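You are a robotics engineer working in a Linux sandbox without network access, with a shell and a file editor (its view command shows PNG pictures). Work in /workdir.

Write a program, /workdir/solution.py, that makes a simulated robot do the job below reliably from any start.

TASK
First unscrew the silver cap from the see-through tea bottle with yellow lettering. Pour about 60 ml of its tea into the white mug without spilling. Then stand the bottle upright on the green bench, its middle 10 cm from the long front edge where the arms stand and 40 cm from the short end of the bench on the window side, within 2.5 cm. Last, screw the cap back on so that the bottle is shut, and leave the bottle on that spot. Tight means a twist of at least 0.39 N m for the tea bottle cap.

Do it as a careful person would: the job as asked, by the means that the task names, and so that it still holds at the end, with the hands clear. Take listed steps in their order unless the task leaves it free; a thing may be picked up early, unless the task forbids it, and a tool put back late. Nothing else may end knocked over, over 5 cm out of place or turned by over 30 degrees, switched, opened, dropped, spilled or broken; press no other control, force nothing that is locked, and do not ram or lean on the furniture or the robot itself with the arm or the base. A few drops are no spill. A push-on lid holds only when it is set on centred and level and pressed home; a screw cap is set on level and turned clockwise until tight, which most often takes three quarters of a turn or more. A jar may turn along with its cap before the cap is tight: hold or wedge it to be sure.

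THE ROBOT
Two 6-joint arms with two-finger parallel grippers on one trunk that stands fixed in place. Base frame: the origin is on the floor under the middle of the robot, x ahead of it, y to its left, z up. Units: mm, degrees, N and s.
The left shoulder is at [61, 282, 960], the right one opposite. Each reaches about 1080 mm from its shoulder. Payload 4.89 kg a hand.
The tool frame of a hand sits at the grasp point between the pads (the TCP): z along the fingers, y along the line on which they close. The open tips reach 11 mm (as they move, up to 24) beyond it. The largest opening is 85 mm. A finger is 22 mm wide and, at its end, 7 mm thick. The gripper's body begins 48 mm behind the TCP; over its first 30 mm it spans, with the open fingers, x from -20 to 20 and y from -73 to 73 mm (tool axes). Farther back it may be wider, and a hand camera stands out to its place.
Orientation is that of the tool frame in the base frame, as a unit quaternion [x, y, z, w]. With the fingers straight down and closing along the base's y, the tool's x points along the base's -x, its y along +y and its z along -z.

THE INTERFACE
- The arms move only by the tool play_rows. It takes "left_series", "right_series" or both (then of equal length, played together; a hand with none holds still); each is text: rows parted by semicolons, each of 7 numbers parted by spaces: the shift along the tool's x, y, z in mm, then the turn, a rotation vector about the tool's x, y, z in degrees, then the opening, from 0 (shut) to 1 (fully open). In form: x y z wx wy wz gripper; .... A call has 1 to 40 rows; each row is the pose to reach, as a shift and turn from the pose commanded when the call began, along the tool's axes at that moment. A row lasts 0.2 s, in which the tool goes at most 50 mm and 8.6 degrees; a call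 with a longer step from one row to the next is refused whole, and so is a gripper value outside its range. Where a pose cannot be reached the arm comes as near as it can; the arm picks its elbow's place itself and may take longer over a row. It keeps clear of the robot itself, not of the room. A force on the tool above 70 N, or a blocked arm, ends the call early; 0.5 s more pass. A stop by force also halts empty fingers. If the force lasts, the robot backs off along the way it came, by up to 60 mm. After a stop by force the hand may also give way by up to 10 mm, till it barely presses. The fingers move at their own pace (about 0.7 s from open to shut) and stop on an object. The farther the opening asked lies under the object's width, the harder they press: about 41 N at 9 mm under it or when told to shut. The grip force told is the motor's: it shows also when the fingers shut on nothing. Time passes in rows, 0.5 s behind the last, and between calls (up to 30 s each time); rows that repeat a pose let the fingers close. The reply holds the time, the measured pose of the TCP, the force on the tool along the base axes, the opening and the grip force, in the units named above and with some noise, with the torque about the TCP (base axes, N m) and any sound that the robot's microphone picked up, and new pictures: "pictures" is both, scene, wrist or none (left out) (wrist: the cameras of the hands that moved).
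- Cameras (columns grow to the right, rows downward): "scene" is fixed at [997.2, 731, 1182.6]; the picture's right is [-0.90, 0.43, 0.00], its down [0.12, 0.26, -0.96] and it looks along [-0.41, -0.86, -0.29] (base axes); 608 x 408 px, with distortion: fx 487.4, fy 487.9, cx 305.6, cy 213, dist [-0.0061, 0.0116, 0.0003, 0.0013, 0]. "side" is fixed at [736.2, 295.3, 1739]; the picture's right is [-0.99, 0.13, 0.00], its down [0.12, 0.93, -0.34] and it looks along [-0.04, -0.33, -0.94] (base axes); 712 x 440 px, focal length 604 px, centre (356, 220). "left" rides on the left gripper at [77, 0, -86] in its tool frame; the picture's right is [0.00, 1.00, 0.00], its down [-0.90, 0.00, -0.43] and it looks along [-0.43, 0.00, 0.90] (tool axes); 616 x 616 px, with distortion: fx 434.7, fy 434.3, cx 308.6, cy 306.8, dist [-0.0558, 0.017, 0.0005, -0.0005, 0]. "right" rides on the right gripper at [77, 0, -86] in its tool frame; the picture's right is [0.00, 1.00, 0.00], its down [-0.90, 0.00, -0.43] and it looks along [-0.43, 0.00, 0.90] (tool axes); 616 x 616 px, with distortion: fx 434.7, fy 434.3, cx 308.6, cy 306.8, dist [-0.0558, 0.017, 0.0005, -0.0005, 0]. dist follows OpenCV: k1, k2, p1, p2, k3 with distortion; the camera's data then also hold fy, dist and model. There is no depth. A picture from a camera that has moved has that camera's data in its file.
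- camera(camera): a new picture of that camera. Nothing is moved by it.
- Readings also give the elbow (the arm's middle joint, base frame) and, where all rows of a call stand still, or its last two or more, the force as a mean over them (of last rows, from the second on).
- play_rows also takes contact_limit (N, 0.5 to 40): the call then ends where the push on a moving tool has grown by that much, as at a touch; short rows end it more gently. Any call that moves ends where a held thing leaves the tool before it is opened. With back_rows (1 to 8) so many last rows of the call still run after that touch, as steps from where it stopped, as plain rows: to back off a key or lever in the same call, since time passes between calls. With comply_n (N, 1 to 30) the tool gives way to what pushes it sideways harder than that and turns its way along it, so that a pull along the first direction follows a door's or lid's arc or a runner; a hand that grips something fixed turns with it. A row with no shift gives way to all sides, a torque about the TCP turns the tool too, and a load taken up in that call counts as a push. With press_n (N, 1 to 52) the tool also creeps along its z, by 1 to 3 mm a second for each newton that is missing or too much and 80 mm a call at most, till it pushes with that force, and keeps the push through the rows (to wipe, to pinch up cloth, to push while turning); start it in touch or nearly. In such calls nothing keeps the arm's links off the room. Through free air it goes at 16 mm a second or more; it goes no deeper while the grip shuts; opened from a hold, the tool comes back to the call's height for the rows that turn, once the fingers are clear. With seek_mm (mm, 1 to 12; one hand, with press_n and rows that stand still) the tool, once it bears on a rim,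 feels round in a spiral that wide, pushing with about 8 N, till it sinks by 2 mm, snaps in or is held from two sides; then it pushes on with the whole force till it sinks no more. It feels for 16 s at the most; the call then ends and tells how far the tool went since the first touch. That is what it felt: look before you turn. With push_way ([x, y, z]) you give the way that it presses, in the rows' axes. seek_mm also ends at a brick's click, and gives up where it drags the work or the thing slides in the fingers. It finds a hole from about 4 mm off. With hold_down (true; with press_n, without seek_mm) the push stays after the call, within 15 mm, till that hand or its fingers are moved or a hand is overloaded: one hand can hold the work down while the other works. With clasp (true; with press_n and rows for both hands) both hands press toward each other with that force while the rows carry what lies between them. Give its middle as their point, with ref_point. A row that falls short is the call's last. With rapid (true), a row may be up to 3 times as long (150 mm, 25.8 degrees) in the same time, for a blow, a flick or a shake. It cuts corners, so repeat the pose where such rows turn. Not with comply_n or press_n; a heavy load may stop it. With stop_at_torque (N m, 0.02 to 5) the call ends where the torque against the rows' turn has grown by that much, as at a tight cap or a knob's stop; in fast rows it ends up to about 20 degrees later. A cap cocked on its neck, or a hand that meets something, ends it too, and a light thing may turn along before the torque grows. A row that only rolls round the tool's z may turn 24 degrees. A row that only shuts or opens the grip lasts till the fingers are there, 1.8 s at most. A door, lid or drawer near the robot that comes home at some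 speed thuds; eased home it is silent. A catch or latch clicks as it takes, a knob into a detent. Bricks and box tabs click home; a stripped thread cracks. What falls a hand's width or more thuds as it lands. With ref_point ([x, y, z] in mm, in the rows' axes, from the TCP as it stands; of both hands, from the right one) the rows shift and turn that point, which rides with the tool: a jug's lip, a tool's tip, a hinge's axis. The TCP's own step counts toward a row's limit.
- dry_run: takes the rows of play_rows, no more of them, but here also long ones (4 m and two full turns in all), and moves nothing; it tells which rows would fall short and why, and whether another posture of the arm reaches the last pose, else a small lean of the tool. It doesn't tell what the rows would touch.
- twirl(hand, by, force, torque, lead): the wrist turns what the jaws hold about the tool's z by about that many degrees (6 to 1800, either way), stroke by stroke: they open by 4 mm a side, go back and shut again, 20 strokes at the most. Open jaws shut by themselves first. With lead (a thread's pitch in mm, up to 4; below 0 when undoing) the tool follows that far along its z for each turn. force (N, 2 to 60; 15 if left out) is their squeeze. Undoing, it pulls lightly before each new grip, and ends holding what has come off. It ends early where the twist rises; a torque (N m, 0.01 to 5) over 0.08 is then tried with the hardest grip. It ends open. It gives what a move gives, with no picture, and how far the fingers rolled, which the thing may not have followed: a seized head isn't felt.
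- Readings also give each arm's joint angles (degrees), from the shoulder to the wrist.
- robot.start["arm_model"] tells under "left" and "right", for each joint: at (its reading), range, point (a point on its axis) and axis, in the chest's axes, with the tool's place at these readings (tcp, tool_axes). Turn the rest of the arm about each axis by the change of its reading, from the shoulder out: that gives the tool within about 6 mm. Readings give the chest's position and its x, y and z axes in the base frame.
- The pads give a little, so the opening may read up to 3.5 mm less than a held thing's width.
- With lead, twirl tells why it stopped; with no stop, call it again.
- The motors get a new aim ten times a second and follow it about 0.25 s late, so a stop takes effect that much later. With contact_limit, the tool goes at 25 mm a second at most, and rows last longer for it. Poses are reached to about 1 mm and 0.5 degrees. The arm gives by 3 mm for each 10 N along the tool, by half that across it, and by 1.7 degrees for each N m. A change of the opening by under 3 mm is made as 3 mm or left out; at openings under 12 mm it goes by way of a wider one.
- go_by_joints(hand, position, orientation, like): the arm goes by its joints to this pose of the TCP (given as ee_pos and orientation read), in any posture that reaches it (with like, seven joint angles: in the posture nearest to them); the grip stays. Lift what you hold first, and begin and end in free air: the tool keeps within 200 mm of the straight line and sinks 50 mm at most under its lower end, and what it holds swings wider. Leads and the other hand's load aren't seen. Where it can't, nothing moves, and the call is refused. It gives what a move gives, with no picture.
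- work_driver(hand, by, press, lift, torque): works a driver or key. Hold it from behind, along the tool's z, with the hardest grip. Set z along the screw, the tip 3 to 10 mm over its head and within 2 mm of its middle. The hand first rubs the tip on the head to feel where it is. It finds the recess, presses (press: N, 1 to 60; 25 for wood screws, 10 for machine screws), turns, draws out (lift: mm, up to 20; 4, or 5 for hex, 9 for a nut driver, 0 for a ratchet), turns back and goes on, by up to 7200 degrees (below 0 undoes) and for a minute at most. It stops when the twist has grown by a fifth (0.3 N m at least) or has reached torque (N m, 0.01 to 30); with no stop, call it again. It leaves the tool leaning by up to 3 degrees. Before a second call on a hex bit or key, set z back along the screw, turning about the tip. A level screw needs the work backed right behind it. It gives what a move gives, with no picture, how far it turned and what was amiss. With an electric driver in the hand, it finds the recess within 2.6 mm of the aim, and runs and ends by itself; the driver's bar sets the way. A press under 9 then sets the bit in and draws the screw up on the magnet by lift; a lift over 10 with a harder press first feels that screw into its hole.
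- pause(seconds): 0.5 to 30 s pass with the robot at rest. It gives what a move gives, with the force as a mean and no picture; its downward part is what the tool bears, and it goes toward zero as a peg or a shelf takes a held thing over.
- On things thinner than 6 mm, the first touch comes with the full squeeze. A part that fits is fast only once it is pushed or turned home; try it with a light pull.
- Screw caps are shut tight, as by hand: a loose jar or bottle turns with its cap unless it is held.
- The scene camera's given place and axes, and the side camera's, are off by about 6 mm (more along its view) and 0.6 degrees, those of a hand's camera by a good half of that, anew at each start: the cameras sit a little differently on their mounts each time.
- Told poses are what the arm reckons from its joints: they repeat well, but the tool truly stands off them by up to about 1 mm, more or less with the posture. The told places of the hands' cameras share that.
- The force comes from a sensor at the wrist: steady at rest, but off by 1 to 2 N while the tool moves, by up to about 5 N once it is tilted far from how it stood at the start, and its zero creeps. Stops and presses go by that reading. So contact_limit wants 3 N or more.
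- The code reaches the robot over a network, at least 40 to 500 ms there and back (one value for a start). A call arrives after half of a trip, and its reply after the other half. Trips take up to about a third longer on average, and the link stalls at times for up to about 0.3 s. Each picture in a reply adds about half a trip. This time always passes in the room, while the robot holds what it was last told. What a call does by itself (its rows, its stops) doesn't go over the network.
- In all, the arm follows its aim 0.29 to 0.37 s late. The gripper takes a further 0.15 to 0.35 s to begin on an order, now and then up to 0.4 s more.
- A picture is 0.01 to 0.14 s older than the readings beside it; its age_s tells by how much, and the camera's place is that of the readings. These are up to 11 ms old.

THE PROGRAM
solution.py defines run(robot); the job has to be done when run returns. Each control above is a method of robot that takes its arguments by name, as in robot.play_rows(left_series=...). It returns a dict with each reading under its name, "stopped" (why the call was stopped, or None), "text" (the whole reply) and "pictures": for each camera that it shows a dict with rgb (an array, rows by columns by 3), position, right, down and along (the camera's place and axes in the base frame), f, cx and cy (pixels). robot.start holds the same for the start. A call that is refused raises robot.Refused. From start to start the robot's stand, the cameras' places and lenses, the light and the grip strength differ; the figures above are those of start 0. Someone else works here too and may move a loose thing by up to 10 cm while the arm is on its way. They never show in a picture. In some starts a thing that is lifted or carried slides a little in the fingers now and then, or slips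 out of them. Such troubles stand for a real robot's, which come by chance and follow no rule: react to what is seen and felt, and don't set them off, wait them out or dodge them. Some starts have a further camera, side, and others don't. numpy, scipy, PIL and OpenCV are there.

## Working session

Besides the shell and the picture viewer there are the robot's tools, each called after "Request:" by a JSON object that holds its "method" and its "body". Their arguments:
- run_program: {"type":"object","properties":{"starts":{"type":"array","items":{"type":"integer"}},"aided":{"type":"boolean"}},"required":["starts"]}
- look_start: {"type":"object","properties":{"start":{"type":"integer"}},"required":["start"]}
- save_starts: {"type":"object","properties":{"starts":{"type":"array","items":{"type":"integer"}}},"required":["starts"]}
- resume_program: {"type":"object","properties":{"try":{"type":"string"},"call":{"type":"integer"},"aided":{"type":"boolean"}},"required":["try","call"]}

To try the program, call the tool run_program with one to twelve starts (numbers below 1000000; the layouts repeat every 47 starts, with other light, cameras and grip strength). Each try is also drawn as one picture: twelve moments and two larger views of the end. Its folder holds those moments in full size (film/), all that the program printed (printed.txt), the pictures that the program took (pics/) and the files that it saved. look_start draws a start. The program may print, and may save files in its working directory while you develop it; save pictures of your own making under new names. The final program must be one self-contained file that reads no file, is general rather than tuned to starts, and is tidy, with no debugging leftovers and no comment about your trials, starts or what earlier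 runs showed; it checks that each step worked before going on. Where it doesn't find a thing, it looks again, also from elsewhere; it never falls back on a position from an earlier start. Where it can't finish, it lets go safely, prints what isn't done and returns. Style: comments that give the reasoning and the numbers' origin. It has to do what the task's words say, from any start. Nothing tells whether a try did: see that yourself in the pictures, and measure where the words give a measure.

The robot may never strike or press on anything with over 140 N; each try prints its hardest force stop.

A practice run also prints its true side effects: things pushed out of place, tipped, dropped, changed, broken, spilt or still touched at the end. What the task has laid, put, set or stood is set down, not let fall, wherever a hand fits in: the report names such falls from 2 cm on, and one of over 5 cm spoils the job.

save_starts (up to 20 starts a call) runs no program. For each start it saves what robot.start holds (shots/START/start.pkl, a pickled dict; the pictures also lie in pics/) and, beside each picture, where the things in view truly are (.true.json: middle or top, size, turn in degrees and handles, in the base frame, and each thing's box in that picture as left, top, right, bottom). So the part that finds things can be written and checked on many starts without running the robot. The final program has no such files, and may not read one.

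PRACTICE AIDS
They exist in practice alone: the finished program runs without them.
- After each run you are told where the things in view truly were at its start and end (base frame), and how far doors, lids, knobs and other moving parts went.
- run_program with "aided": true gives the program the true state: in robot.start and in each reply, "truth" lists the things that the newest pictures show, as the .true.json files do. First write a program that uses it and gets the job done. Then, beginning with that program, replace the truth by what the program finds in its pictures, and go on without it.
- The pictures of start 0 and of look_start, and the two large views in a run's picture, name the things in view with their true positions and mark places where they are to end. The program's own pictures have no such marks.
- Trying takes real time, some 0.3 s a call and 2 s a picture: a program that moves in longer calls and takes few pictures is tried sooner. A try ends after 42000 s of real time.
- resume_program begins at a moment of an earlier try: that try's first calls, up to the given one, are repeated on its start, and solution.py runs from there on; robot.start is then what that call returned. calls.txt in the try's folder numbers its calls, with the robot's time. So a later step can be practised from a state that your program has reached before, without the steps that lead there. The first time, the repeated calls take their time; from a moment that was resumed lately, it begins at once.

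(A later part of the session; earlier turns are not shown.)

```bash
cd /workdir && cat src/00_head.py && cat src/50_job.py
```

```text
"""Opens the tea bottle, pours 60 ml into the mug, stands the bottle on its spot and shuts it.

The right hand holds the bottle from the side and pours by rolling. The left hand works the cap
from above, and its camera watches the mug and how the bottle sits in the right hand.
Lengths are in mm, angles in degrees, and a thing's place is the middle of its foot.
"""
import itertools

import cv2
import numpy as np
from scipy.ndimage import gaussian_filter1d, maximum_filter1d
from scipy.spatial.transform import Rotation

UP = np.array([0.0, 0.0, 1.0])

# The robot, from its description and its arm model.
MAX_OPENING = 85.0
CAMERA_PLACE = np.array([77.0, 0.0, -86.0])     # a hand camera in its tool frame
CAMERA_SLANT = 25.5                             # its view leans this far toward the fingers
LEFT_SHOULDER = np.array([60.0, 420.0, 960.0])  # on the left arm's first axis
WRIST_LENGTH = 270.0                            # from the wrist's middle to the TCP
WRIST_REACH = 910.0                             # from the shoulder; the arm is straight at 922

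# The job.
SPOT = (100.0, 400.0)       # from the bench's front edge and from its end on the window side
SPOT_SLACK = 12.0           # half of what is allowed; the other half is for errors of sight
POUR_ML = 60.0
POUR_SLACK = 8.0            # twice the scatter of reading the tea's level before and after
TWIST_WANTED = 0.62         # N m; well over the 0.39 asked, and about how tight the cap comes
TWIST_LEAST = 0.45          # the 0.39 asked plus the sensor's error

# The things, as measured in pictures and with the jaws.
TRIM = 10.5                 # the brown edging round the green mat
BOTTLE_WIDTH = 81.6         # as the jaws read it
CAP_WIDTH = 77.0
BOTTLE_HEIGHT = 180.0
CAP_HEIGHT = 18.0
CAP_SEAT = 164.0            # the shut cap's lower edge above the bottle's foot
THREAD_PITCH = 4.0          # the thread is three quarters of a turn long
MUG_HEIGHT = 95.0
TEA_RADIUS = 42.0
INNER_HEIGHT = 176.0
LIP_STEP = 8.0              # the neck is this much narrower than the body, and dams the tea
SETTLE_TIME = 5.0           # s till the stream has thinned to single drops

GRIP_HEIGHT = 80.0          # above the bottle's centre of mass, and the wrist clears the bench
APPROACH_YAW = 15.0         # the right hand comes a little from its own side
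CARRY_HEIGHT = 160.0        # the foot clears the mug and the pail even if it slides by 50 mm
CAP_CARRY = 235.0           # the left TCP's height at which the cap passes over the bottle
HAND_ROOM = 120.0           # the bottle's radius, the left hand's and 10 mm to spare
HELD_UPRIGHT = np.array([1.0, 0.0, 0.0])        # the bottle's axis in the right hand's frame
# ---------------------------------------------------------------- the job

class Job:
    """What is known of the bench and its things, and the steps. Each step can be begun anew."""

    def __init__(self, robot):
        self.robot, self.readings = robot, dict(robot.start)
        self.left, self.right = Arm(robot, "left", self.readings), Arm(robot, "right", self.readings)
        self.level_tool = pointing_level(APPROACH_YAW)
        self.corner = self.bench_axes = self.goal = None
        self.bottle = self.mug = self.cap = None     # where they were last seen or put on the bench
        self.cap_spot = None                         # where the cap can be laid
        self.shape = SHUT_BOTTLE
        self.held_foot = self.held_axis = None       # the gripped bottle in the right hand's frame
        self.neck_offset = np.zeros(3)               # the two arms disagree by up to 3 mm
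        self.bottle_aloft = self.cap_aloft = False
        self.tea = self.first_tea = None

    # ---- the bench

    def on_bench(self, ahead, along, up=0.0):
        """A point by its distances from the front edge, the window end and the top."""
        return self.corner + self.bench_axes @ [ahead, along, up]

    def over(self, point, height):
        """The place at this height above the bench, straight over or under the point."""
        return np.append(point[:2], self.corner[2] + height)

    def find_bench(self):
        """Two lines of sight to the corner give its place and the height of the top."""
        sights = []
        for elsewhere in ([520, -300, 1220], [520, -480, 1220], [600, -120, 1250], [420, -350, 1280], None):
            view = self.right.look()
            found = mat_corner(view, view.place[2] - 450)       # any plane will do for a direction
            if found is not None:
                sights.append((view.place, (found[0] - view.place) / 450, found[1]))
                if np.linalg.norm(sights[0][1] - sights[-1][1]) > 0.15:
                    break
                # Step to the corner's other side, where it still shows between the fingers.
                side = 130 if self.right.tcp[1] < found[0][1] + 20 else -90
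                elsewhere = [self.right.tcp[0], found[0][1] + side, self.right.tcp[2]]
            if elsewhere is not None:
                self.right.swing(np.array(elsewhere, float), 0)
        else:
            raise Trouble("the corner of the green bench wasn't seen from two places")
        (a, ray_a, yaw_a), (b, ray_b, yaw_b) = sights[0], sights[-1]
        drop = np.linalg.lstsq(np.column_stack([ray_a, -ray_b]), b - a, rcond=None)[0]
        self.bench_axes = turn((yaw_a + yaw_b) / 2 * UP)
        self.corner = (a + drop[0] * ray_a + b + drop[1] * ray_b) / 2 - self.bench_axes @ [TRIM, TRIM, 0]
        self.goal = self.on_bench(*SPOT)

    # ---- looking

    def sight(self, view, shape, expected=None, raised=0.0, spread=2.0):
        """The foot of an upright thing on the bench (or `raised` above it, give or take `spread`).

        It may have been moved by 100 mm from where it is expected. None if it isn't seen.
        """
        height = self.corner[2] + raised
        feet = spots_of_colour(view, shape.patch(view), height + shape.patch_height) - shape.patch_height * UP
        ahead, along, _ = ((feet - self.corner) @ self.bench_axes).T
        feet = feet[(ahead > 10) & (ahead < 520) & (along > 10) & (along < 1000)]
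        if expected is not None:
            step = np.linalg.norm(expected - view.place) / 150          # 3 px
            near = grid(self.over(expected, raised), (5 * step, step), (5 * step, step), (2 * spread, spread))
            feet = np.vstack([feet[apart(feet, expected) < 130], near])
        if len(feet) == 0:
            return None
        foot, score = fit_upright(view, shape, feet, height, spread)
        return foot if score > shape.least_score else None

    def watch(self, target, yaw, slant, distance):
        """Aims the left camera at the target along the heading `yaw`, `slant` off straight down.

        Where the arm is too short for that, it looks from farther back at the same height.
        """
        height = distance * np.cos(np.radians(slant))
        for slant in np.arange(slant, slant + 20, 2):
            tool = pointing_down(yaw, slant - CAMERA_SLANT)
            position = target + height * (UP - np.tan(np.radians(slant)) * heading(yaw)) - tool @ CAMERA_PLACE
            if left_reaches(position, tool[:, 2]):
                break
        self.left.swing(position, yaw, slant - CAMERA_SLANT)

    def stand_by(self):
        """Takes the left hand out of the bottle's way, to where it overlooks the bench."""
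        self.watch(self.on_bench(170, 560), 0, CAMERA_SLANT, 540)

    def seek(self, shape, name, places):
        """Looks for a thing with the left camera, at one stretch of the bench after the other."""
        for ahead, along in places:
            target = self.on_bench(ahead, along)
            self.watch(target, yaw_of(target - LEFT_SHOULDER), 32, 580)
            foot = self.sight(self.left.look(), shape)
            if foot is not None:
                return foot
        raise Trouble(f"the {name} wasn't found on the bench")

    # ---- taking hold of the bottle

    def seek_bottle(self):
        """Looks over the bench from in front of it, from several places if need be."""
        for along in (280, 120, 440, 0):
            self.right.move(self.on_bench(-150, along, 250), pointing_level(APPROACH_YAW, 12))
            self.bottle = self.sight(self.right.look(), self.shape)
            if self.bottle is not None:
                return
        raise Trouble("the tea bottle wasn't found standing on the bench")

    def before_bottle(self, gap):
        return self.over(self.bottle, GRIP_HEIGHT) - gap * self.level_tool[:, 2]

    def release_bottle(self):
        """Opens the right hand and draws it back, gently while its fingers are beside the bottle."""
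        self.right.grip(1)
        self.bottle_aloft = False
        away = -unit(self.right.tool[:, 2] * [1, 1, 0])
        self.right.move(self.right.tcp + 30 * away, pace=5)
        self.right.move(self.right.tcp + 190 * away)

    def approach_bottle(self):
        """Closes in by stages with a new look at each. False if the bottle has been moved."""
        views = []
        for gap in (220, 160, 105, 60):              # from nearer, the palm hides the foot
            self.right.move(self.before_bottle(gap), self.level_tool, pace=30 if gap > 150 else 10)
            views.append(self.right.look())
            expected, self.bottle = self.bottle, self.sight(views[-1], self.shape, self.bottle)
            if self.bottle is None or apart(self.bottle, expected) > (30 if gap == 220 else 10):
                self.right.move(self.right.tcp - (220 - gap) * self.level_tool[:, 2], pace=10)
                return False
        levels = [level for level in (tea_in_bottle(view, self.bottle) for view in views[:3]) if level]
        agreeing = [a for a, b in itertools.permutations(levels, 2) if abs(a - b) < POUR_SLACK]
        self.tea = np.mean(agreeing) if agreeing else None
        return True

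    def hold_bottle(self):
        """Has the right hand hold the bottle; on the way it reads the tea's level."""
        for _ in range(6):
            if self.right.holds(BOTTLE_WIDTH):
                return
            if self.right.opening == 0:
                self.release_bottle()
            if self.bottle is None:
                self.seek_bottle()
            if self.approach_bottle():
                self.right.move(self.before_bottle(45), self.level_tool, pace=5)     # in line first
                self.right.feel(self.before_bottle(0), self.level_tool, pace=3)
                self.right.grip(0)
                self.bottle = self.over(self.right.tcp, 0)
                self.held_foot, self.held_axis = (self.bottle - self.right.tcp) @ self.right.tool, HELD_UPRIGHT
        raise Trouble("the bottle could not be gripped")

    # ---- carrying the bottle

    @property
    def tilt(self):
        """How far the right hand is rolled to the left."""
        return -yaw_of(self.right.tool[:, 0] @ self.level_tool)

    def hand_for(self, foot, tilt=0.0):
        """The right hand's pose that puts the held bottle's foot there, tilted to the left."""
        pitch = np.degrees(np.arcsin(self.held_axis[2]))
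        tool = self.level_tool @ turn([0, 0, -tilt]) @ turn([0, pitch, 0])
        return foot - tool @ self.held_foot, tool

    def check_hold(self, view):
        """Measures in the left camera's picture how the bottle has slid or swung. False if unclear."""
        if not self.right.holds(BOTTLE_WIDTH):
            raise Trouble("the bottle has slipped from the hand")
        self.right.mask_in(view)
        # It can only slide down, so the search reaches from 11 mm higher to 61 mm lower.
        foot, axis, score = fit_held(view, self.shape, -(GRIP_HEIGHT + 25) * HELD_UPRIGHT, HELD_UPRIGHT,
                                     self.right.tcp, self.right.tool, (36, 3), (9, 3), (24, 3))
        if score > 0.58:
            self.held_foot, self.held_axis = foot * [1, 0, 1], axis
        return score > 0.58

    def lift_bottle(self):
        self.stand_by()
        self.bottle_aloft = True
        self.right.move(self.right.tcp + 30 * UP, pace=6)
        self.right.move(self.over(self.right.tcp, CARRY_HEIGHT + GRIP_HEIGHT), pace=15)

    def carry_over(self, spot):
        """Brings the bottle over the spot, and gives a picture of both from the side."""
        self.watch(spot + 120 * UP, -95, 50, 400)
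        self.right.move(*self.hand_for(spot + CARRY_HEIGHT * UP), pace=20)
        return self.left.look()

    def stand_bottle(self, spot):
        """Sets the carried bottle down by feel, with looks at how it hangs, and lets go of it."""
        view = self.carry_over(spot)
        if self.cap is not None:
            seen = self.sight(view, CAP, self.cap)
            if self.in_the_way(self.cap if seen is None else seen, spot):
                self.right.move(*self.hand_for(self.on_bench(40, 100, CARRY_HEIGHT)), pace=20)
                self.fetch_cap()
                self.lay_cap()
                view = self.carry_over(spot)
        for height, pace in ((70, 5), (20, 5), (-25, 2)):
            self.check_hold(view)
            touched = self.right.feel(*self.hand_for(spot + height * UP), pace=pace, limit=6)
            view = self.left.look()
            if touched:
                break
        self.check_hold(view)
        if not touched or (self.right.tcp + self.right.tool @ self.held_foot - spot)[2] > 12:
            self.right.move(self.over(self.right.tcp, CARRY_HEIGHT + GRIP_HEIGHT), pace=10)
            raise Trouble("the bottle wasn't felt to reach the bench")
        self.release_bottle()
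        self.bottle = spot.copy()

    def move_bottle(self, spot):
        """Carries the held bottle to the spot and takes a new hold, which shows where it stands."""
        self.lift_bottle()
        self.stand_bottle(spot)
        self.hold_bottle()

    # ---- the cap

    def wrist_yaw(self, joint_angle):
        """The left hand's yaw at which its last joint reads about this when it is over the bottle."""
        return joint_angle + yaw_of(self.bottle - LEFT_SHOULDER) + 9     # the wrist sits 9 degrees aside

    def cap_yaw(self, place):
        """Beside the bottle the left hand is narrowest toward it with its camera turned away."""
        return (yaw_of(self.bottle - place) + 190) % 360 - 190

    def in_the_way(self, spots, bottle, spare=0.0):
        """Whether the left hand, over these spots, would meet the bottle or the right hand behind it."""
        return np.any([apart(spots, bottle - behind * self.level_tool[:, 2]) < HAND_ROOM + spare
                       for behind in (0, 60, 120)], axis=0)

    def choose_cap_spot(self):
        """Picks bare mat where the cap is in nobody's way. False if it hardly fits anywhere."""
        self.stand_by()
        spots = grid(self.on_bench(220, 450), (180, 5), (300, 5), None)
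        room = room_on_mat(self.left.look(), spots, self.corner, self.bench_axes)
        room *= (left_reaches(spots + 250 * UP) & ~self.in_the_way(spots, self.goal, spare=15)
                 & ~self.in_the_way(spots, self.bottle, spare=15))
< truncated lines 293-302 >
...el([(self.left.tcp + share * degrees / 360 * THREAD_PITCH * UP,
                           turn(share * degrees * UP) @ self.left.tool) for share in shares(abs(degrees) / 8)])

    def grip_cap(self, expected, raised, yaw, heights):
        """Comes down on the cap, with a look from each of the heights above it. False if it isn't there."""
        expected = self.over(expected, raised)
        for height in heights:
            self.left.swing(expected + (CAP_HEIGHT + height) * UP, yaw)
            view = self.left.look()
            # A loose cap may stand on the bottle's rim, 16 mm higher than a shut one.
            seen = self.sight(view, CAP, expected, raised, spread=8 if raised else 2)
            if seen is not None and apart(seen, expected) < 15:
                expected = seen
            elif not (raised and silver_at(view, expected + CAP_HEIGHT * UP)):     # it may lie cocked
                return False
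        # With the TCP at the cap's top the fingertips cover two thirds of its side.
        self.left.feel(expected + CAP_HEIGHT * UP, pointing_down(yaw), pace=4)
        self.shut_on_cap()
        return True

    def shut_on_cap(self):
        self.left.grip(0)
        if not self.left.holds(CAP_WIDTH):
            raise Trouble("the cap could not be gripped")

    def release_cap(self):
        self.left.grip(1)
        self.cap_aloft = False
        self.left.move(self.left.tcp + 30 * UP, pace=6)
        self.left.move(self.over(self.left.tcp, max(250, self.left.tcp[2] - self.corner[2])))

    def unscrew(self):
        """Takes the cap off the held bottle. False if there is none on it."""
        yaw = self.wrist_yaw(-160)                   # the last joint turns from -175 to 175
        self.left.swing(self.over(self.bottle, BOTTLE_HEIGHT + 90), yaw)
        if not self.grip_cap(self.bottle, CAP_SEAT, yaw, (65, 30)):
            return False
        self.neck_offset = self.over(self.left.tcp, 0) - self.bottle
        for _ in range(5):
            # A light pull tells whether it is off. It comes first, as a cocked cap jams when turned.
            here = self.left.tcp
            if not self.left.feel(here + 15 * UP, pace=1.5, limit=6):
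                self.shape, self.cap, self.cap_aloft = OPEN_BOTTLE, None, True
                self.left.move(self.over(here, CAP_CARRY), pace=8)
                return True
            self.left.grip(1)
            self.left.swing(here, yaw)
            self.shut_on_cap()
            self.turn_cap(320)
        raise Trouble("the cap did not come off")

    def lay_cap(self):
        """Lays the carried cap down by feel, since it may have slid in the fingers."""
        spot, yaw = self.cap_spot, self.cap_yaw(self.cap_spot)
        if self.left.tcp[2] < self.corner[2] + CAP_CARRY - 5:
            self.left.move(self.over(self.left.tcp, CAP_CARRY), pace=8)
        self.left.swing(self.over(spot, CAP_CARRY), yaw)
        self.left.move(self.over(spot, 130), pace=20)
        self.left.move(self.over(spot, 45), pointing_down(yaw), pace=5, contact_limit=6)
        if not self.left.feel(self.over(spot, CAP_HEIGHT - 8)) or not self.left.holds(CAP_WIDTH):
            raise Trouble("the cap wasn't felt to reach the bench")
        self.cap = spot
        self.release_cap()

    def seek_cap(self):
        self.cap = self.seek(CAP, "cap", ((200, 520), (200, 300), (300, 700), (150, 130)))
        self.shape = OPEN_BOTTLE

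    def fetch_cap(self):
        """Picks the cap up from the bench, unless it lies too near the standing bottle."""
        self.seek_cap()
        if not self.bottle_aloft and self.in_the_way(self.cap, self.bottle):
            self.move_bottle(self.goal)              # the cap is moved while the bottle is up
            self.seek_cap()
        yaw = self.cap_yaw(self.cap)
        self.left.swing(self.over(self.cap, 250), yaw)
        if not self.grip_cap(self.cap, 0, yaw, (150, 70, 30)):
            raise Trouble("the cap is no longer where it lay")
        self.cap, self.cap_aloft = None, True
        self.left.move(self.left.tcp + 20 * UP, pace=5)
        self.left.move(self.over(self.left.tcp, CAP_CARRY), pace=15)

    def cap_in_hand(self):
        """The foot and the axis of the carried cap in the left hand's frame."""
        foot, axis, score = fit_held(self.left.look(), CAP, CAP_HEIGHT * UP, -UP,
                                     self.left.tcp, self.left.tool, (8, 2), (8, 2), (18, 3))
        if score < 0.65 or not self.left.holds(CAP_WIDTH):
            raise Trouble("the cap isn't seen in the fingers")
        return foot, axis

    def seat_cap(self):
        """Sets the carried cap level on the neck, round which it has only 0.5 mm of play."""
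        yaw, raised = self.wrist_yaw(160), CAP_SEAT + 0.75 * THREAD_PITCH
        neck = self.over(self.bottle + self.neck_offset, raised)
        self.left.swing(self.over(neck, CAP_CARRY), yaw)
        foot, axis = self.cap_in_hand()
        for spiral in (4, 5, 8, 11):
            tool = pointing_down(yaw) @ turn([0, np.degrees(np.arcsin(axis[0])), 0])
            seated = neck - tool @ foot
            self.left.move(seated + 22 * UP, tool, pace=6, spin=3)
            self.left.feel(seated - 4 * UP, pace=1.5, limit=3.5)
            if self.left.tcp[2] > seated[2] + 6:
                # Its skirt stands on the rim, 13 mm too high, till the spiral finds the middle.
                # A harder push on one side of the rim would tip it between the pads.
                self.left.follow([(self.left.tcp, self.left.tool)] * 2,
                                 press_n=4, seek_mm=spiral, push_way=(-axis).tolist())
            foot, axis = self.cap_in_hand()
            lean = np.degrees(np.arccos((self.left.tool @ axis)[2]))
            if (self.left.tcp + self.left.tool @ foot - neck)[2] < 6 and lean < 3:
                break
            self.left.move(self.left.tcp + 20 * UP, pace=4)
        else:
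            raise Trouble("the cap doesn't sink level onto the neck")
        # Let go, the cap lies level by itself, and the new grip is true to its axis.
        self.left.grip(1)
        self.shape, self.cap_aloft = SHUT_BOTTLE, False
        self.left.move(self.left.tcp + 30 * UP, pace=6)
        if not self.grip_cap(neck, raised, yaw, (30,)):
            raise Trouble("the cap isn't seen on the neck")

    def tighten(self):
        """Turns by steps that shrink as the twist grows, by some 0.04 N m a degree at the end.

        A stop by torque would come late, and the hand's way back from it would loosen the cap.
        """
        zero = self.left.reading("torque")[2]
        turned = turned_under_load = twist = 0.0
        while twist < TWIST_WANTED and turned_under_load < 24 and turned < 700:
            if self.left.reading("joint angles")[6] < -155:
                self.left.grip(1)
                self.left.swing(self.left.tcp, self.wrist_yaw(160))
                self.shut_on_cap()
            step = max(2.0, (TWIST_WANTED - twist) / 0.045)
            self.turn_cap(-step)
            twist = self.left.reading("torque")[2] - zero
            turned += step
            turned_under_load += step * (twist > 0.3)        # much of it means that the pads slip
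        self.release_cap()
        if twist < TWIST_LEAST or turned < 180:              # a cocked cap binds early
            raise Trouble(f"the cap isn't shut: {twist:.2f} N m after {turned:.0f} degrees")
        print(f"The cap is tight: {twist:.2f} N m after {turned:.0f} degrees.")

    # ---- pouring

    def pouring_pose(self, tilt):
        """The lip comes down toward the mug's middle as the bottle tilts, its body clear of the rim."""
        upright = max(np.cos(np.radians(tilt)), 0)
        # If the bottle has slid, the lower finger is nearer the mug and needs more height.
        clearance = 15 + 0.4 * max(0, -self.held_foot[0] - GRIP_HEIGHT - 15)
        lip = (self.mug + (MUG_HEIGHT + clearance + 230 * upright ** 1.5) * UP
               + (6 + 100 * upright ** 2) * self.level_tool[:, 1])
        return self.hand_for(lip - self.level_tool @ turn([0, 0, -tilt]) @ [BOTTLE_HEIGHT, -35, 0], tilt)

    def tilt_bottle(self, end, step):
        """Tilts by `step` degrees a row, after correcting the aim at the present tilt."""
        start = self.tilt
        self.right.move(*self.pouring_pose(start), pace=4, spin=1.5)
        self.right.travel([self.pouring_pose(start + share * (end - start))
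                           for share in shares(abs(end - start) / step)])

    def check_aim(self):
        """Looks anew at how the bottle is held, and gives where the mug now stands."""
        for _ in range(2):
            view = self.left.look()
            mug = self.sight(view, MUG, self.mug)
            if self.check_hold(view) and mug is not None:
                if -self.held_foot[0] > GRIP_HEIGHT + 45:    # the shoulder begins 73 mm over the grip
                    raise Trouble("the bottle has slid too far in the hand")
                return mug
            self.left.move(self.left.tcp + 60 * self.left.tool[:, 1] + 20 * UP)
        raise Trouble("the mug and the bottle aren't both seen")

    def pour_down_to(self, last_tilt):
        """Pours till nothing more runs at this tilt. False if the mug was moved before the end."""
        self.right.move(*self.pouring_pose(0), pace=20)
        yaw = yaw_of(self.mug - LEFT_SHOULDER) - 8
        self.watch(self.mug + 170 * UP + 70 * heading(yaw), yaw, 50, 420)
        # The quick part ends well short of the first drop, as the tea swings on a little. The slow
        # part is done in one go, since droplets scatter from the lip while the tea stands at it.
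        for tilt, step in ((tilt_that_keeps(self.tea) - 6, 2.5), (last_tilt, 0.3)):
            mug = self.check_aim()
            if apart(mug, self.mug) > 25:
                self.tilt_bottle(0, 2.5)
                self.mug = mug
                return False
            self.mug = mug
            self.tilt_bottle(tilt, step)
        self.right.wait(SETTLE_TIME)
        self.tilt_bottle(0, 2.5)
        return True

    # ---- the steps

    def get_ready(self):
        """The left hand waits over the bench; the right turns its fingers level, clear of all."""
        if self.corner is None:
            self.left.calibrate()
            self.right.calibrate()
            self.find_bench()
        self.stand_by()
        clear = self.on_bench(-170, 120, 380)
        self.right.move(clear)
        # This posture has the wrist flipped, so that the forearm stays above and behind the hand.
        self.readings.update(self.robot.go_by_joints(
            hand="right", position=clear.tolist(), like=[15, 25, 0, 125, 60, -75, 0],
            orientation=Rotation.from_matrix(pointing_level(APPROACH_YAW, 20)).as_quat().tolist()))
        if self.readings["stopped"] or np.linalg.norm(self.right.tcp - clear) > 8:
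            raise Trouble("the right hand could not be turned level")

    def open_bottle(self):
        self.hold_bottle()
        if not (left_reaches(self.over(self.bottle, BOTTLE_HEIGHT + 90)) and self.choose_cap_spot()):
            self.move_bottle(self.on_bench(SPOT[0] - 20, SPOT[1] - 50))     # near, but not yet on the spot
            if not self.choose_cap_spot():
                raise Trouble("there is no room to lay the cap down")
        if self.unscrew():
            self.lay_cap()
        else:
            self.seek_cap()

    def pour(self):
        """Pours by tilt, as the level can't be read meanwhile; then reads it, and adds what is missing."""
        self.hold_bottle()
        if self.tea is None:
            raise Trouble("the tea's level isn't seen")
        self.first_tea = self.first_tea or self.tea
        keep, extra_tilt = self.first_tea - POUR_ML, 0.0
        for _ in range(3):
            if self.tea < keep + POUR_SLACK:
                print(f"Poured {self.first_tea - self.tea:.0f} ml of {self.first_tea:.0f}.")
                return
            self.mug = self.seek(MUG, "white mug", ((240, 260), (240, 480), (200, 100), (350, 700)))
            self.lift_bottle()
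            if not any(self.pour_down_to(tilt_that_keeps(keep) + extra_tilt) for _ in range(3)):
                raise Trouble("the mug keeps being moved")
            self.stand_bottle(self.goal)
            self.hold_bottle()
            if self.tea is None:
                print("Poured by the tilt alone: the level of what is left isn't seen.")
                return
            # A second go lets some 3 ml trickle out even at the same tilt.
            extra_tilt += min(tilt_that_keeps(keep + 3) - tilt_that_keeps(self.tea), 1.0)
        raise Trouble("too little tea has run out")

    def place_bottle(self):
        """Has the bottle stand on its spot, and the right hand hold it there."""
        self.hold_bottle()
        for _ in range(3):
            if not self.bottle_aloft and apart(self.bottle, self.goal) < SPOT_SLACK:
                return
            self.move_bottle(self.goal)
        raise Trouble("the bottle doesn't come to stand on its spot")

    def shut_bottle(self):
        self.place_bottle()
        # After a failed go the cap may lie on the neck, loose or cocked: then it comes off first.
        if self.cap is None and self.unscrew():
            self.lay_cap()
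        self.fetch_cap()
        self.seat_cap()
        self.tighten()

    def finish(self):
        self.stand_by()
        self.place_bottle()
        self.release_bottle()
        self.bottle = self.sight(self.right.look(), SHUT_BOTTLE, self.bottle)
        if self.bottle is None or apart(self.bottle, self.goal) > SPOT_SLACK + 5:
            raise Trouble("the bottle isn't seen on its spot")
        print(f"The shut bottle stands {apart(self.bottle, self.goal):.0f} mm from its spot.")

    def let_go(self):
        """Sets down what the hands carry, opens them and draws them back."""
        if self.corner is None:
            return
        if self.cap_aloft and self.left.holds(CAP_WIDTH):
            self.lay_cap()
        elif self.left.opening == 0 or self.left.tcp[2] < self.corner[2] + 240:
            self.release_cap()
        if self.bottle_aloft and self.right.holds(BOTTLE_WIDTH):
            if self.tilt > 3:
                self.tilt_bottle(0, 2.5)
            self.stand_by()
            self.right.move(self.over(self.right.tcp, CARRY_HEIGHT + GRIP_HEIGHT), pace=10)
            taken = self.mug is not None and apart(self.mug, self.bottle) < HAND_ROOM
            self.stand_bottle(self.goal if taken else self.bottle)
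        elif self.right.opening == 0:
            self.release_bottle()

    def attempt(self, action, name):
        """True if the action went through; else it prints what went wrong."""
        try:
            action()
        except (Trouble, self.robot.Refused) as trouble:
            print(f"Trouble in trying to {name}: {trouble}.")
            return False
        return True
```

```bash
cd /workdir && cat src/40_arm.py src/80_run.py; cat build.sh; cat sm.sh
```

```text
# ---------------------------------------------------------------- the arms

class Trouble(Exception):
    """A step that could not be done."""


def pointing_down(yaw, tilt=0.0):
    """Fingers down, leaning by `tilt` toward the heading `yaw`, which the camera looks along too."""
    return turn(yaw * UP) @ turn([0, -tilt, 0]) @ np.diag([-1.0, 1.0, -1.0])


def pointing_level(yaw, dip=0.0):
    """Fingers toward the heading `yaw` and dipped by `dip`, with the camera on top."""
    return turn(yaw * UP) @ turn([0, dip, 0]) @ np.array([[0.0, 0, 1], [0, -1, 0], [1, 0, 0]])


def heading(yaw):
    return turn(yaw * UP)[:, 0]


def yaw_of(direction):
    return np.degrees(np.arctan2(direction[1], direction[0]))


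def apart(a, b):
    """The distance as seen from above."""
    return np.linalg.norm((a - b)[..., :2], axis=-1)


def shares(*row_counts):
    """How much of a move is done after each row; the slowest part sets their number."""
    count = max(1, int(np.ceil(max(row_counts))))
    return np.arange(1, count + 1) / count


def left_reaches(position, fingers=-UP):
    return np.linalg.norm(position - WRIST_LENGTH * fingers - LEFT_SHOULDER, axis=-1) < WRIST_REACH


class Arm:
    """One arm with its hand camera, moved by poses in the base frame."""

    def __init__(self, robot, hand, readings):
        self.robot, self.hand = robot, hand
        self.readings = readings                     # the newest, shared by both arms
        self.opening = 1.0
        view = View(robot.start["pictures"][hand])
        self.camera_place, self.camera_axes = (view.place - self.tcp) @ self.tool, self.tool.T @ view.axes

    def reading(self, name):
        return np.array(self.readings[f"{self.hand}_{name}"], float)

    @property
    def tcp(self):
        return self.reading("ee_pos")

    @property
    def tool(self):
        return Rotation.from_quat(self.reading("orientation")).as_matrix()

    def wait(self, seconds):
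        self.readings.update(self.robot.pause(seconds=seconds))

    def look(self, masked=True):
        """A picture placed by the settled arm's readings, so that sight and motion agree."""
        self.wait(0.5)
        view = View(self.robot.camera(camera=self.hand)["pictures"][self.hand])
        view.place, view.axes = self.tcp + self.tool @ self.camera_place, self.tool @ self.camera_axes
        if masked:
            self.mask_in(view)
        return view

    def mask_in(self, view):
        view.free *= hand_mask(view, self.tcp, self.tool, self.reading("gripper_width"))

    def calibrate(self):
        """Finds how the camera sits on the open hand; another background may help a poor fit."""
        for _ in range(3):
            error, score = mount_error(self.look(masked=False), self.tcp, self.tool)
            if score > 0.7:
                self.camera_place, self.camera_axes = self.camera_place + error[:3], turn(error[3:]) @ self.camera_axes
                return
            self.move(self.tcp + [-40, 0, 15])
        raise Trouble(f"the {self.hand} camera doesn't show its own fingers")

    def follow(self, poses, **options):
        """Plays one row for each (position, tool) pose. True unless it was stopped on the way."""
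        start, axes = self.tcp, self.tool
        while poses:
            rows = []
            for position, tool in poses[:40]:
                swing = Rotation.from_matrix(axes.T @ tool).as_rotvec(degrees=True)
                if np.linalg.norm(swing) > 170:      # a rotation vector flips over at 180 degrees
                    break
                rows.append([*(position - start) @ axes, *swing, self.opening])
            series = "; ".join(" ".join(f"{value:.3f}" for value in row) for row in rows)
            self.readings.update(self.robot.play_rows(**{f"{self.hand}_series": series}, **options))
            if self.readings["stopped"]:
                return False
            (start, axes), poses = poses[len(rows) - 1], poses[len(rows):]
        return True

    def line(self, position, tool=None, pace=30.0, spin=7.0):
        """Poses from here to there, at most `pace` mm and `spin` degrees apart."""
        swing = np.zeros(3) if tool is None else Rotation.from_matrix(tool @ self.tool.T).as_rotvec(degrees=True)
        return [(self.tcp + share * (position - self.tcp), turn(share * swing) @ self.tool)
                for share in shares(np.linalg.norm(position - self.tcp) / pace, np.linalg.norm(swing) / spin)]

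    def travel(self, poses, **options):
        """Follows poses through free air, so it has to arrive."""
        if not self.follow(poses, **options) or np.linalg.norm(self.tcp - poses[-1][0]) > 8:
            raise Trouble(f"the {self.hand} arm fell short ({self.readings['stopped'] or 'out of reach'})")

    def move(self, position, tool=None, pace=30.0, spin=7.0, **options):
        self.travel(self.line(position, tool, pace, spin), **options)

    def feel(self, position, tool=None, pace=2.0, limit=4.0):
        """Moves gently; True if it touched something before the end."""
        return not self.follow(self.line(position, tool, pace, 2.0), contact_limit=limit)

    def grip(self, opening):
        """The fingers need up to 0.75 s to begin and 0.7 s to move, so the pose is held for 6 rows."""
        self.opening = opening
        self.follow([(self.tcp, self.tool)] * 6)

    def holds(self, width):
        return self.opening == 0 and abs(self.reading("gripper_width") - width) < 4

    def swing(self, position, yaw, tilt=0.0):
        """Moves a hand that points down. The wrist isn't endless, so yaw 170 to -170 is the long way."""
        joints = self.reading("joint angles")
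        tilt_now = np.degrees(np.arctan2(-self.tool[2, 0], -self.tool[2, 2]))
        yaw_now = yaw_of(self.tool[:, 1]) - 90
        yaw_now += 360 * round((joints[6] - joints[0] - yaw_now) / 360)
        self.travel([(self.tcp + share * (position - self.tcp),
                      pointing_down(yaw_now + share * (yaw - yaw_now), tilt_now + share * (tilt - tilt_now)))
                     for share in shares(np.linalg.norm(position - self.tcp) / 30,
                                         np.hypot(yaw - yaw_now, tilt - tilt_now) / 7.5)])
def run(robot):
    job = Job(robot)
    steps = [("find the bench", job.get_ready),
             ("unscrew the cap", job.open_bottle),
             ("pour the tea", job.pour),
             ("stand the bottle on its spot", job.place_bottle),
             ("screw the cap back on", job.shut_bottle),
             ("leave the bottle on its spot", job.finish)]
    for index, (name, step) in enumerate(steps):
        for _ in range(4):
            if job.attempt(step, name):
                break
            for _ in range(3):
                if job.attempt(job.let_go, "let go"):
                    break
        else:
            print("Not done: " + "; ".join(name for name, _ in steps[index:]) + ".")
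            return
    print("Done.")
#!/bin/bash
# build.sh            -> final ; build.sh dbg [exp.py] -> practice
cd /workdir
python3 - "$@" <<'PY'
import sys,glob
parts=[open(f).read().strip('\n') for f in sorted(glob.glob('src/*.py'))]
s=''
for p in parts:
    s+=('' if not s else '\n\n' if p.startswith('    ') else '\n\n\n')+p
s+='\n'
if len(sys.argv)>1: s+=open('dbg.py').read()
if len(sys.argv)>2: s+=open(sys.argv[2]).read()
open('solution.py','w').write(s)
compile(s,'solution.py','exec')
PY
#!/bin/bash
for d in runs/$1*; do echo "== $d slides $(grep -c '!! slid' $d/log.txt) $(grep -E 'tilt to (8[7-9]|9)' $d/log.txt | cut -c12-26 | tr '\n' ' ') tea: $(grep TEA $d/log.txt | cut -c8-11 | tr '\n' ' ') seek: $(grep -cE 'it sank' $d/log.txt)/$(grep -c cap_in_hand $d/log.txt) lowq: $(grep -oE "(CAP|MUG|BOTTLE) .*q 0\.[0-6][0-9]" $d/log.txt | grep -oE "^[A-Z]+|q 0\.[0-9]+" | tr '\n' ' ') mincap $(grep -oE "CAP .*q [01]\.[0-9]+" $d/log.txt | grep -oE "[01]\.[0-9]+$" | sort | head -1) minmug $(grep -oE "MUG .*q [01]\.[0-9]+" $d/log.txt | grep -oE "[01]\.[0-9]+$" | sort | head -1)"; grep -E "!! moved|Trouble|SOUND|Error" $d/log.txt | head -5 | cut -c1-170; done
```

```bash
cd /workdir && cat src/30_find.py; grep -n "least_score\|0\.75\|0\.82\|0\.65" src/20_models.py; sed -n 288,305p src/50_job.py | head -5; cat dbg.py | head -120
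```

```text
# ---------------------------------------------------------------- finding things in pictures

def green(view):
    """The bench's mat: green 0.6 to 0.9 over red; unlike the blue pail it isn't under blue."""
    return (view.ratio(1, 0) > 0.3) & (view.ratio(1, 2) > 0)


def mat_corner(view, height):
    """The mat's front corner on the window side (the robot's right), and the front edge's yaw.

    The mat's border is laid onto a plane at this height; None unless both edges show.
    """
    mask = cv2.morphologyEx(green(view).astype(np.uint8), cv2.MORPH_OPEN, np.ones((3, 3), np.uint8))
    contours = cv2.findContours(mask, cv2.RETR_EXTERNAL, cv2.CHAIN_APPROX_NONE)[0]
    if not contours:
        return None
    pixels = max(contours, key=cv2.contourArea)[:, 0]
    inside = cv2.erode(view.free, np.ones((7, 7)), borderValue=0)[pixels[:, 1], pixels[:, 0]] > 0
    if inside.sum() < 200:
        return None
    border = view.on_plane(pixels[inside], height)
    fits = []
    for yaw in np.arange(-20, 20, 0.1):
        spots = (border @ turn(yaw * UP))[:, :2]
        on_edge = np.abs(spots - np.percentile(spots, 3, axis=0)) < 2
        fits.append((on_edge.sum(), yaw, spots, on_edge))
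    _, yaw, spots, on_edge = max(fits, key=lambda fit: fit[0])
    if on_edge.sum(axis=0).min() < 80:
        return None
    return turn(yaw * UP) @ [np.median(spots[on_edge[:, 0], 0]), np.median(spots[on_edge[:, 1], 1]), height], yaw


def spots_of_colour(view, mask, height):
    """Points on a level plane, 4 px apart, that show within patches of this colour."""
    patches = mask.astype(np.uint8)
    contours = cv2.findContours(patches, cv2.RETR_EXTERNAL, cv2.CHAIN_APPROX_SIMPLE)[0]
    cv2.drawContours(patches, contours, -1, 1, cv2.FILLED)      # a mug's inside lies in shade
    solid = cv2.erode(patches * view.free, np.ones((7, 7), np.uint8))
    pixels = 4 * np.argwhere(solid[::4, ::4])[:, ::-1]
    return view.on_plane(pixels, height) if len(pixels) else np.zeros((0, 3))


def fit_upright(view, shape, feet, height, height_spread):
    """The best fit of an upright shape from among these foot points, and its score."""
    outline = shape.outline(view, lambda foot: (foot, UP))
    return outline.search(height * UP, [1e4, 1e4, height_spread], feet, reach=3, keep=8)


def fit_held(view, shape, foot, axis, tcp, tool, slide, depth, pitch):
    """The foot and axis of a held thing, both in the tool frame, and the score of the fit.

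    The flat pads keep it centred and square between them, but it can shift in their plane and
    pitch about the line on which they close. `slide` (along its axis), `depth` (across it) and
    `pitch` are the (half width, step) of the search round the given foot and axis.
    """
    across = np.cross(axis, [0, 1, 0])

    def placed(params):
        swing = turn(params[:, 3:4] * [0, 1, 0] + params[:, 4:5] * across)
        shifted = foot + params[:, :3] @ np.array([axis, across, [0, 1, 0]])
        return np.einsum("nij,nj->ni", swing, shifted), swing @ axis

    def in_room(params):
        feet, axes = placed(params)
        return tcp + feet @ tool.T, axes @ tool.T

    params, score = shape.outline(view, in_room).search(
        np.zeros(5), [slide[0], depth[0], 0.5, pitch[0], 0.5],
        grid(np.zeros(5), slide, depth, None, pitch, None), reach=5, keep=12)
    feet, axes = placed(params[None])
    return feet[0], axes[0], score


def silver_at(view, point):
    """Whether a cap's top shows here, however it leans. An open neck is pale only in part."""
    return sample(pale(view) * view.free, view.project(grid(point, (20, 4), (20, 4), None))).mean() > 0.9


def tea_in_bottle(view, foot):
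    """Millilitres in the standing bottle, from the height of the band on its near side, or None.

    The band is lightest just over the floor, grows deep amber toward the top, and ends where the
    greyer surface begins. Taking both edges from one picture cancels the camera's errors.
    """
    step = 0.05
    heights = np.arange(0, 60, step)
    ring = foot + 40 * turn(np.linspace(-45, 45, 61)[:, None] * UP) @ unit((view.place - foot) * [1, 1, 0])
    colour = np.median(sample(view.smooth, view.project(ring + heights[:, None, None] * UP)), axis=1)
    rise = gaussian_filter1d(colour, 0.4 / step, axis=0, order=1) / step
    lightest = heights[np.argmax(colour[:, 1] * (heights < 11))]
    floor = heights[np.argmax(rise[:, 1] * (heights < lightest) * (heights > lightest - 3.5))]
    # Blue jumps by 8 to 35 % a millimetre at the surface, and by under 4 % within the band.
    jumps = ((rise[:, 2] == maximum_filter1d(rise[:, 2], 41)) & (rise[:, 2] > 0.045 * (colour[:, 2] + 20))
             & (heights > lightest))
    if not jumps.any():
        return None
    # The blur of the lower edge adds 0.7 mm to the band.
    return np.pi * TEA_RADIUS ** 2 * (heights[jumps][0] - floor - 0.7) / 1000


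def tea_kept(tilt):
    """Millilitres that stay in the bottle at this tilt: all that lies lower than the lip."""
    depths = LIP_STEP + np.arange(0.5, INNER_HEIGHT) / np.tan(np.radians(tilt))     # in 1 mm slices
    fill = np.clip(depths / TEA_RADIUS - 1, -1, 1)
    return TEA_RADIUS ** 2 * np.sum(np.arccos(-fill) + fill * np.sqrt(1 - fill ** 2)) / 1000


def tilt_that_keeps(millilitres):
    tilts = np.arange(95, 20, -0.25)
    return np.interp(millilitres, [tea_kept(tilt) for tilt in tilts], tilts)


def room_on_mat(view, spots, corner, bench_axes):
    """How far these points of the bench are from anything but bare mat in this picture."""
    cell = 2.0
    ahead, along = np.meshgrid(np.arange(0, 520, cell), np.arange(0, 900, cell), indexing="ij")
    points = corner + np.stack([ahead, along, 0 * ahead], axis=-1) @ bench_axes.T
    bare = sample(green(view) * view.free, view.project(points), cv2.BORDER_CONSTANT) > 0.7
    room = cell * cv2.distanceTransform(bare.astype(np.uint8), cv2.DIST_L2, 5)
    return sample(room, ((spots - corner) @ bench_axes)[:, 1::-1] / cell, cv2.BORDER_CONSTANT)
72:    shows on the axis at `patch_height`, which tells where to try the outline. `least_score` parts
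76:    def __init__(self, walls, rings, patch, patch_height, least_score):
77:        self.patch, self.patch_height, self.least_score = patch, patch_height, least_score
117:                    BODY_RINGS + [(34.8, 179.7, (0, 345), 24, ANY)], amber, 10, 0.65)
119:                    BODY_RINGS + [(39.7, 180.7, (0, 345), 24, ANY), (39.7, 163, (-75, 75), 12, ANY)], amber, 10, 0.65)
122:             (38, 2, (-60, 60), 12, LIGHTER)], pale, 80, 0.75)
124:                 (39.5, 0, (-50, 50), 12, ANY)], pale, CAP_HEIGHT, 0.82)
        for _ in range(5):
            # A light pull tells whether it is off. It comes first, as a cocked cap jams when turned.
            here = self.left.tcp
            if not self.left.feel(here + 15 * UP, pace=1.5, limit=6):
                self.shape, self.cap, self.cap_aloft = OPEN_BOTTLE, None, True


# ===== practice only
import pickle as _pickle, time as _time, inspect as _inspect
np.set_printoptions(precision=1, suppress=True, linewidth=220)
import builtins as _b
def print(*a, **k):
    with open('log.txt', 'a') as f: _b.print(*a, file=f)
    if a and isinstance(a[0], str) and (a[0][:1].isupper() or a[0][:1] == '#'): _b.print(*a)
class _Spy:
    def __init__(s, robot):
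        s._r = robot; s.start = robot.start; s.Refused = robot.Refused; s.n = 0; s.truth = {}; s.last = robot.start; s.tag=''; s.inhand={}; s.calls=0
        s._t(robot.start)
    def _t(s, r):
        j=_JOB[0]
        for t in r.get('truth', []) or []:
            if isinstance(t, dict):
                o = s.truth.get(t['name']); h={'tea bottle':'right','tea bottle cap':'left'}.get(t['name'])
                held = h and hasattr(j,'right') and (getattr(j,h).opening==0 or j.right.opening==0 and t['centre'][2]>900)
                if o and 'centre' in t and not held and np.linalg.norm(np.subtract(t['centre'], o['centre'])) > 4:
                    print('   !! moved', t['name'], o['centre'], t['centre'], 'tilt', t.get('tilt'), s.last['time_s'])
                s.truth[t['name']] = t
                if h and hasattr(j,'right') and h+'_ee_pos' in r:
                    if getattr(j,h).opening==0:
                        p=(np.array(t['centre'])-r[h+'_ee_pos'])@Rotation.from_quat(r[h+'_orientation']).as_matrix()
                        if h in s.inhand and np.linalg.norm(p-s.inhand[h])>3.5: print('   !! slid', t['name'], s.inhand[h], p, 'tilt', t.get('tilt'), 'z', r[h+'_ee_pos'][2], r['time_s'], 'call', s.calls); s.inhand[h]=p
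                        s.inhand.setdefault(h,p)
                    else: s.inhand.pop(h,None)
    def __getattr__(s, name):
        f = getattr(s._r, name)
        def g(**kw):
            r = f(**kw); s.calls+=1
            if name == 'dry_run': return r
            s._t(r); s.last = {**s.last, **r}
            if r.get('stopped'): print('   stop', s.last['time_s'], 'call', s.calls, r['stopped'][:130], s.last['left_ee_pos'] if 'left_series' in kw else s.last['right_ee_pos'])
            if 'sound' in r['text']: print('   SOUND', r['time_s'], [l for l in r['text'].split('\n') if 'sound' in l])
            if name == 'camera':
                s.n += 1; c = kw['camera']
                fn = [x.function for x in _inspect.stack(0)[1:5] if x.function not in ('look', 'g')][0]
                s.tag = 'p_%02d_%s_%s' % (s.n, c, fn); j=_JOB[0]
                _pickle.dump({'pic': r['pictures'][c], 'r': {k: v for k, v in s.last.items() if k not in ('pictures', 'arm_model')}, 'truth': s.truth,
                              'corner': j.corner, 'bench_axes': j.bench_axes, 'shape': _shape_name(j.shape), 'state': {k: getattr(j,k) for k in ('bottle','mug','cap','held_foot','held_axis','tea','first_tea','cap_spot','neck_offset','bottle_aloft','cap_aloft')},
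                              'rig': {h: (getattr(j, h).camera_place, getattr(j, h).camera_axes) for h in ('left', 'right')}}, open(s.tag + '.pkl', 'wb'))
            return r
        return g
_JOB = [None]
_init = Job.__init__
def _new_init(self, robot):
    _JOB[0] = self; _init(self, _Spy(robot))
Job.__init__ = _new_init
def _truth(name):
    t = _JOB[0].robot.truth.get(name)
    return None if t is None else (t['centre'], t.get('tilt'))
def _shape_name(shape): return [k for k, v in globals().items() if v is shape][0]
_fit_upright = fit_upright
def fit_upright(view, shape, *a, **k):
    r = _fit_upright(view, shape, *a, **k); n = _shape_name(shape)
    print('  ', _JOB[0].robot.tag, _JOB[0].robot.last['time_s'], n, r[0], 'q %.2f' % r[1], _truth({'MUG': 'mug', 'CAP': 'tea bottle cap'}.get(n, 'tea bottle')) or '')
    return r
_fit_held = fit_held
def fit_held(view, shape, foot, axis, tcp, tool, *a, **k):
    r = _fit_held(view, shape, foot, axis, tcp, tool, *a, **k); n = _shape_name(shape)
    t = _truth('tea bottle cap' if 'CAP' in n else 'tea bottle')
    print('  ', _JOB[0].robot.tag, _JOB[0].robot.last['time_s'], 'held', n, 'mid', r[0] + (9 if 'CAP' in n else 90) * r[1], 'axis', np.degrees(np.arcsin(r[1])), 'q %.2f' % r[2], t and ((t[0] - tcp) @ tool, t[1]) or '')
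    return r
def _trace(name):
    f = getattr(Job, name)
    def g(self, *a, **k):
        print('>', name, self.robot.last['time_s'], 'call', self.robot.calls, *[x for x in a if not callable(x)]); return f(self, *a, **k)
    setattr(Job, name, g)
for _n in ('get_ready move_bottle unscrew lay_cap pour_down_to lift_bottle stand_bottle fetch_cap seat_cap tighten let_go').split():
    if hasattr(Job, _n): _trace(_n)
def show(a, tag=''):
    print('    ', tag, a.hand, _JOB[0].robot.last['time_s'], a.tcp, 'F', a.reading('force'), 'T', a.readings[a.hand+'_torque'], 'w', a.reading('gripper_width'), a.reading('gripper_force'), 'q6', a.reading('joint angles')[6])
_tea = tea_in_bottle
def tea_in_bottle(*a):
    r = _tea(*a); print('   TEA', r); return r
_turn_cap = Job.turn_cap
_TW = []
def _tc(self, d):
    _turn_cap(self, d)
    if d > 0: show(self.left, 'unscrewed')
    else: _TW.append('%.0f:%.2f' % (self.left.reading('joint angles')[6], self.left.reading('torque')[2]))
Job.turn_cap = _tc
_rc = Job.release_cap
def _rc2(self):
    if _TW: print('   twist', ' '.join(_TW)); _TW.clear(); show(self.left)
    _rc(self)
Job.release_cap = _rc2
_sa = silver_at
def silver_at(view, point):
    print('   SILVER', sample(pale(view) * view.free, view.project(grid(point, (20, 4), (20, 4), None))).mean()); return _sa(view, point)
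_tb = Job.tilt_bottle
def _tb2(self, end, step):
    t0=self.robot.last['time_s']; _tb(self, end, step); print('   tilt to %.2f got %.2f' % (end, self.tilt), t0, self.robot.last['time_s'])
Job.tilt_bottle = _tb2
```

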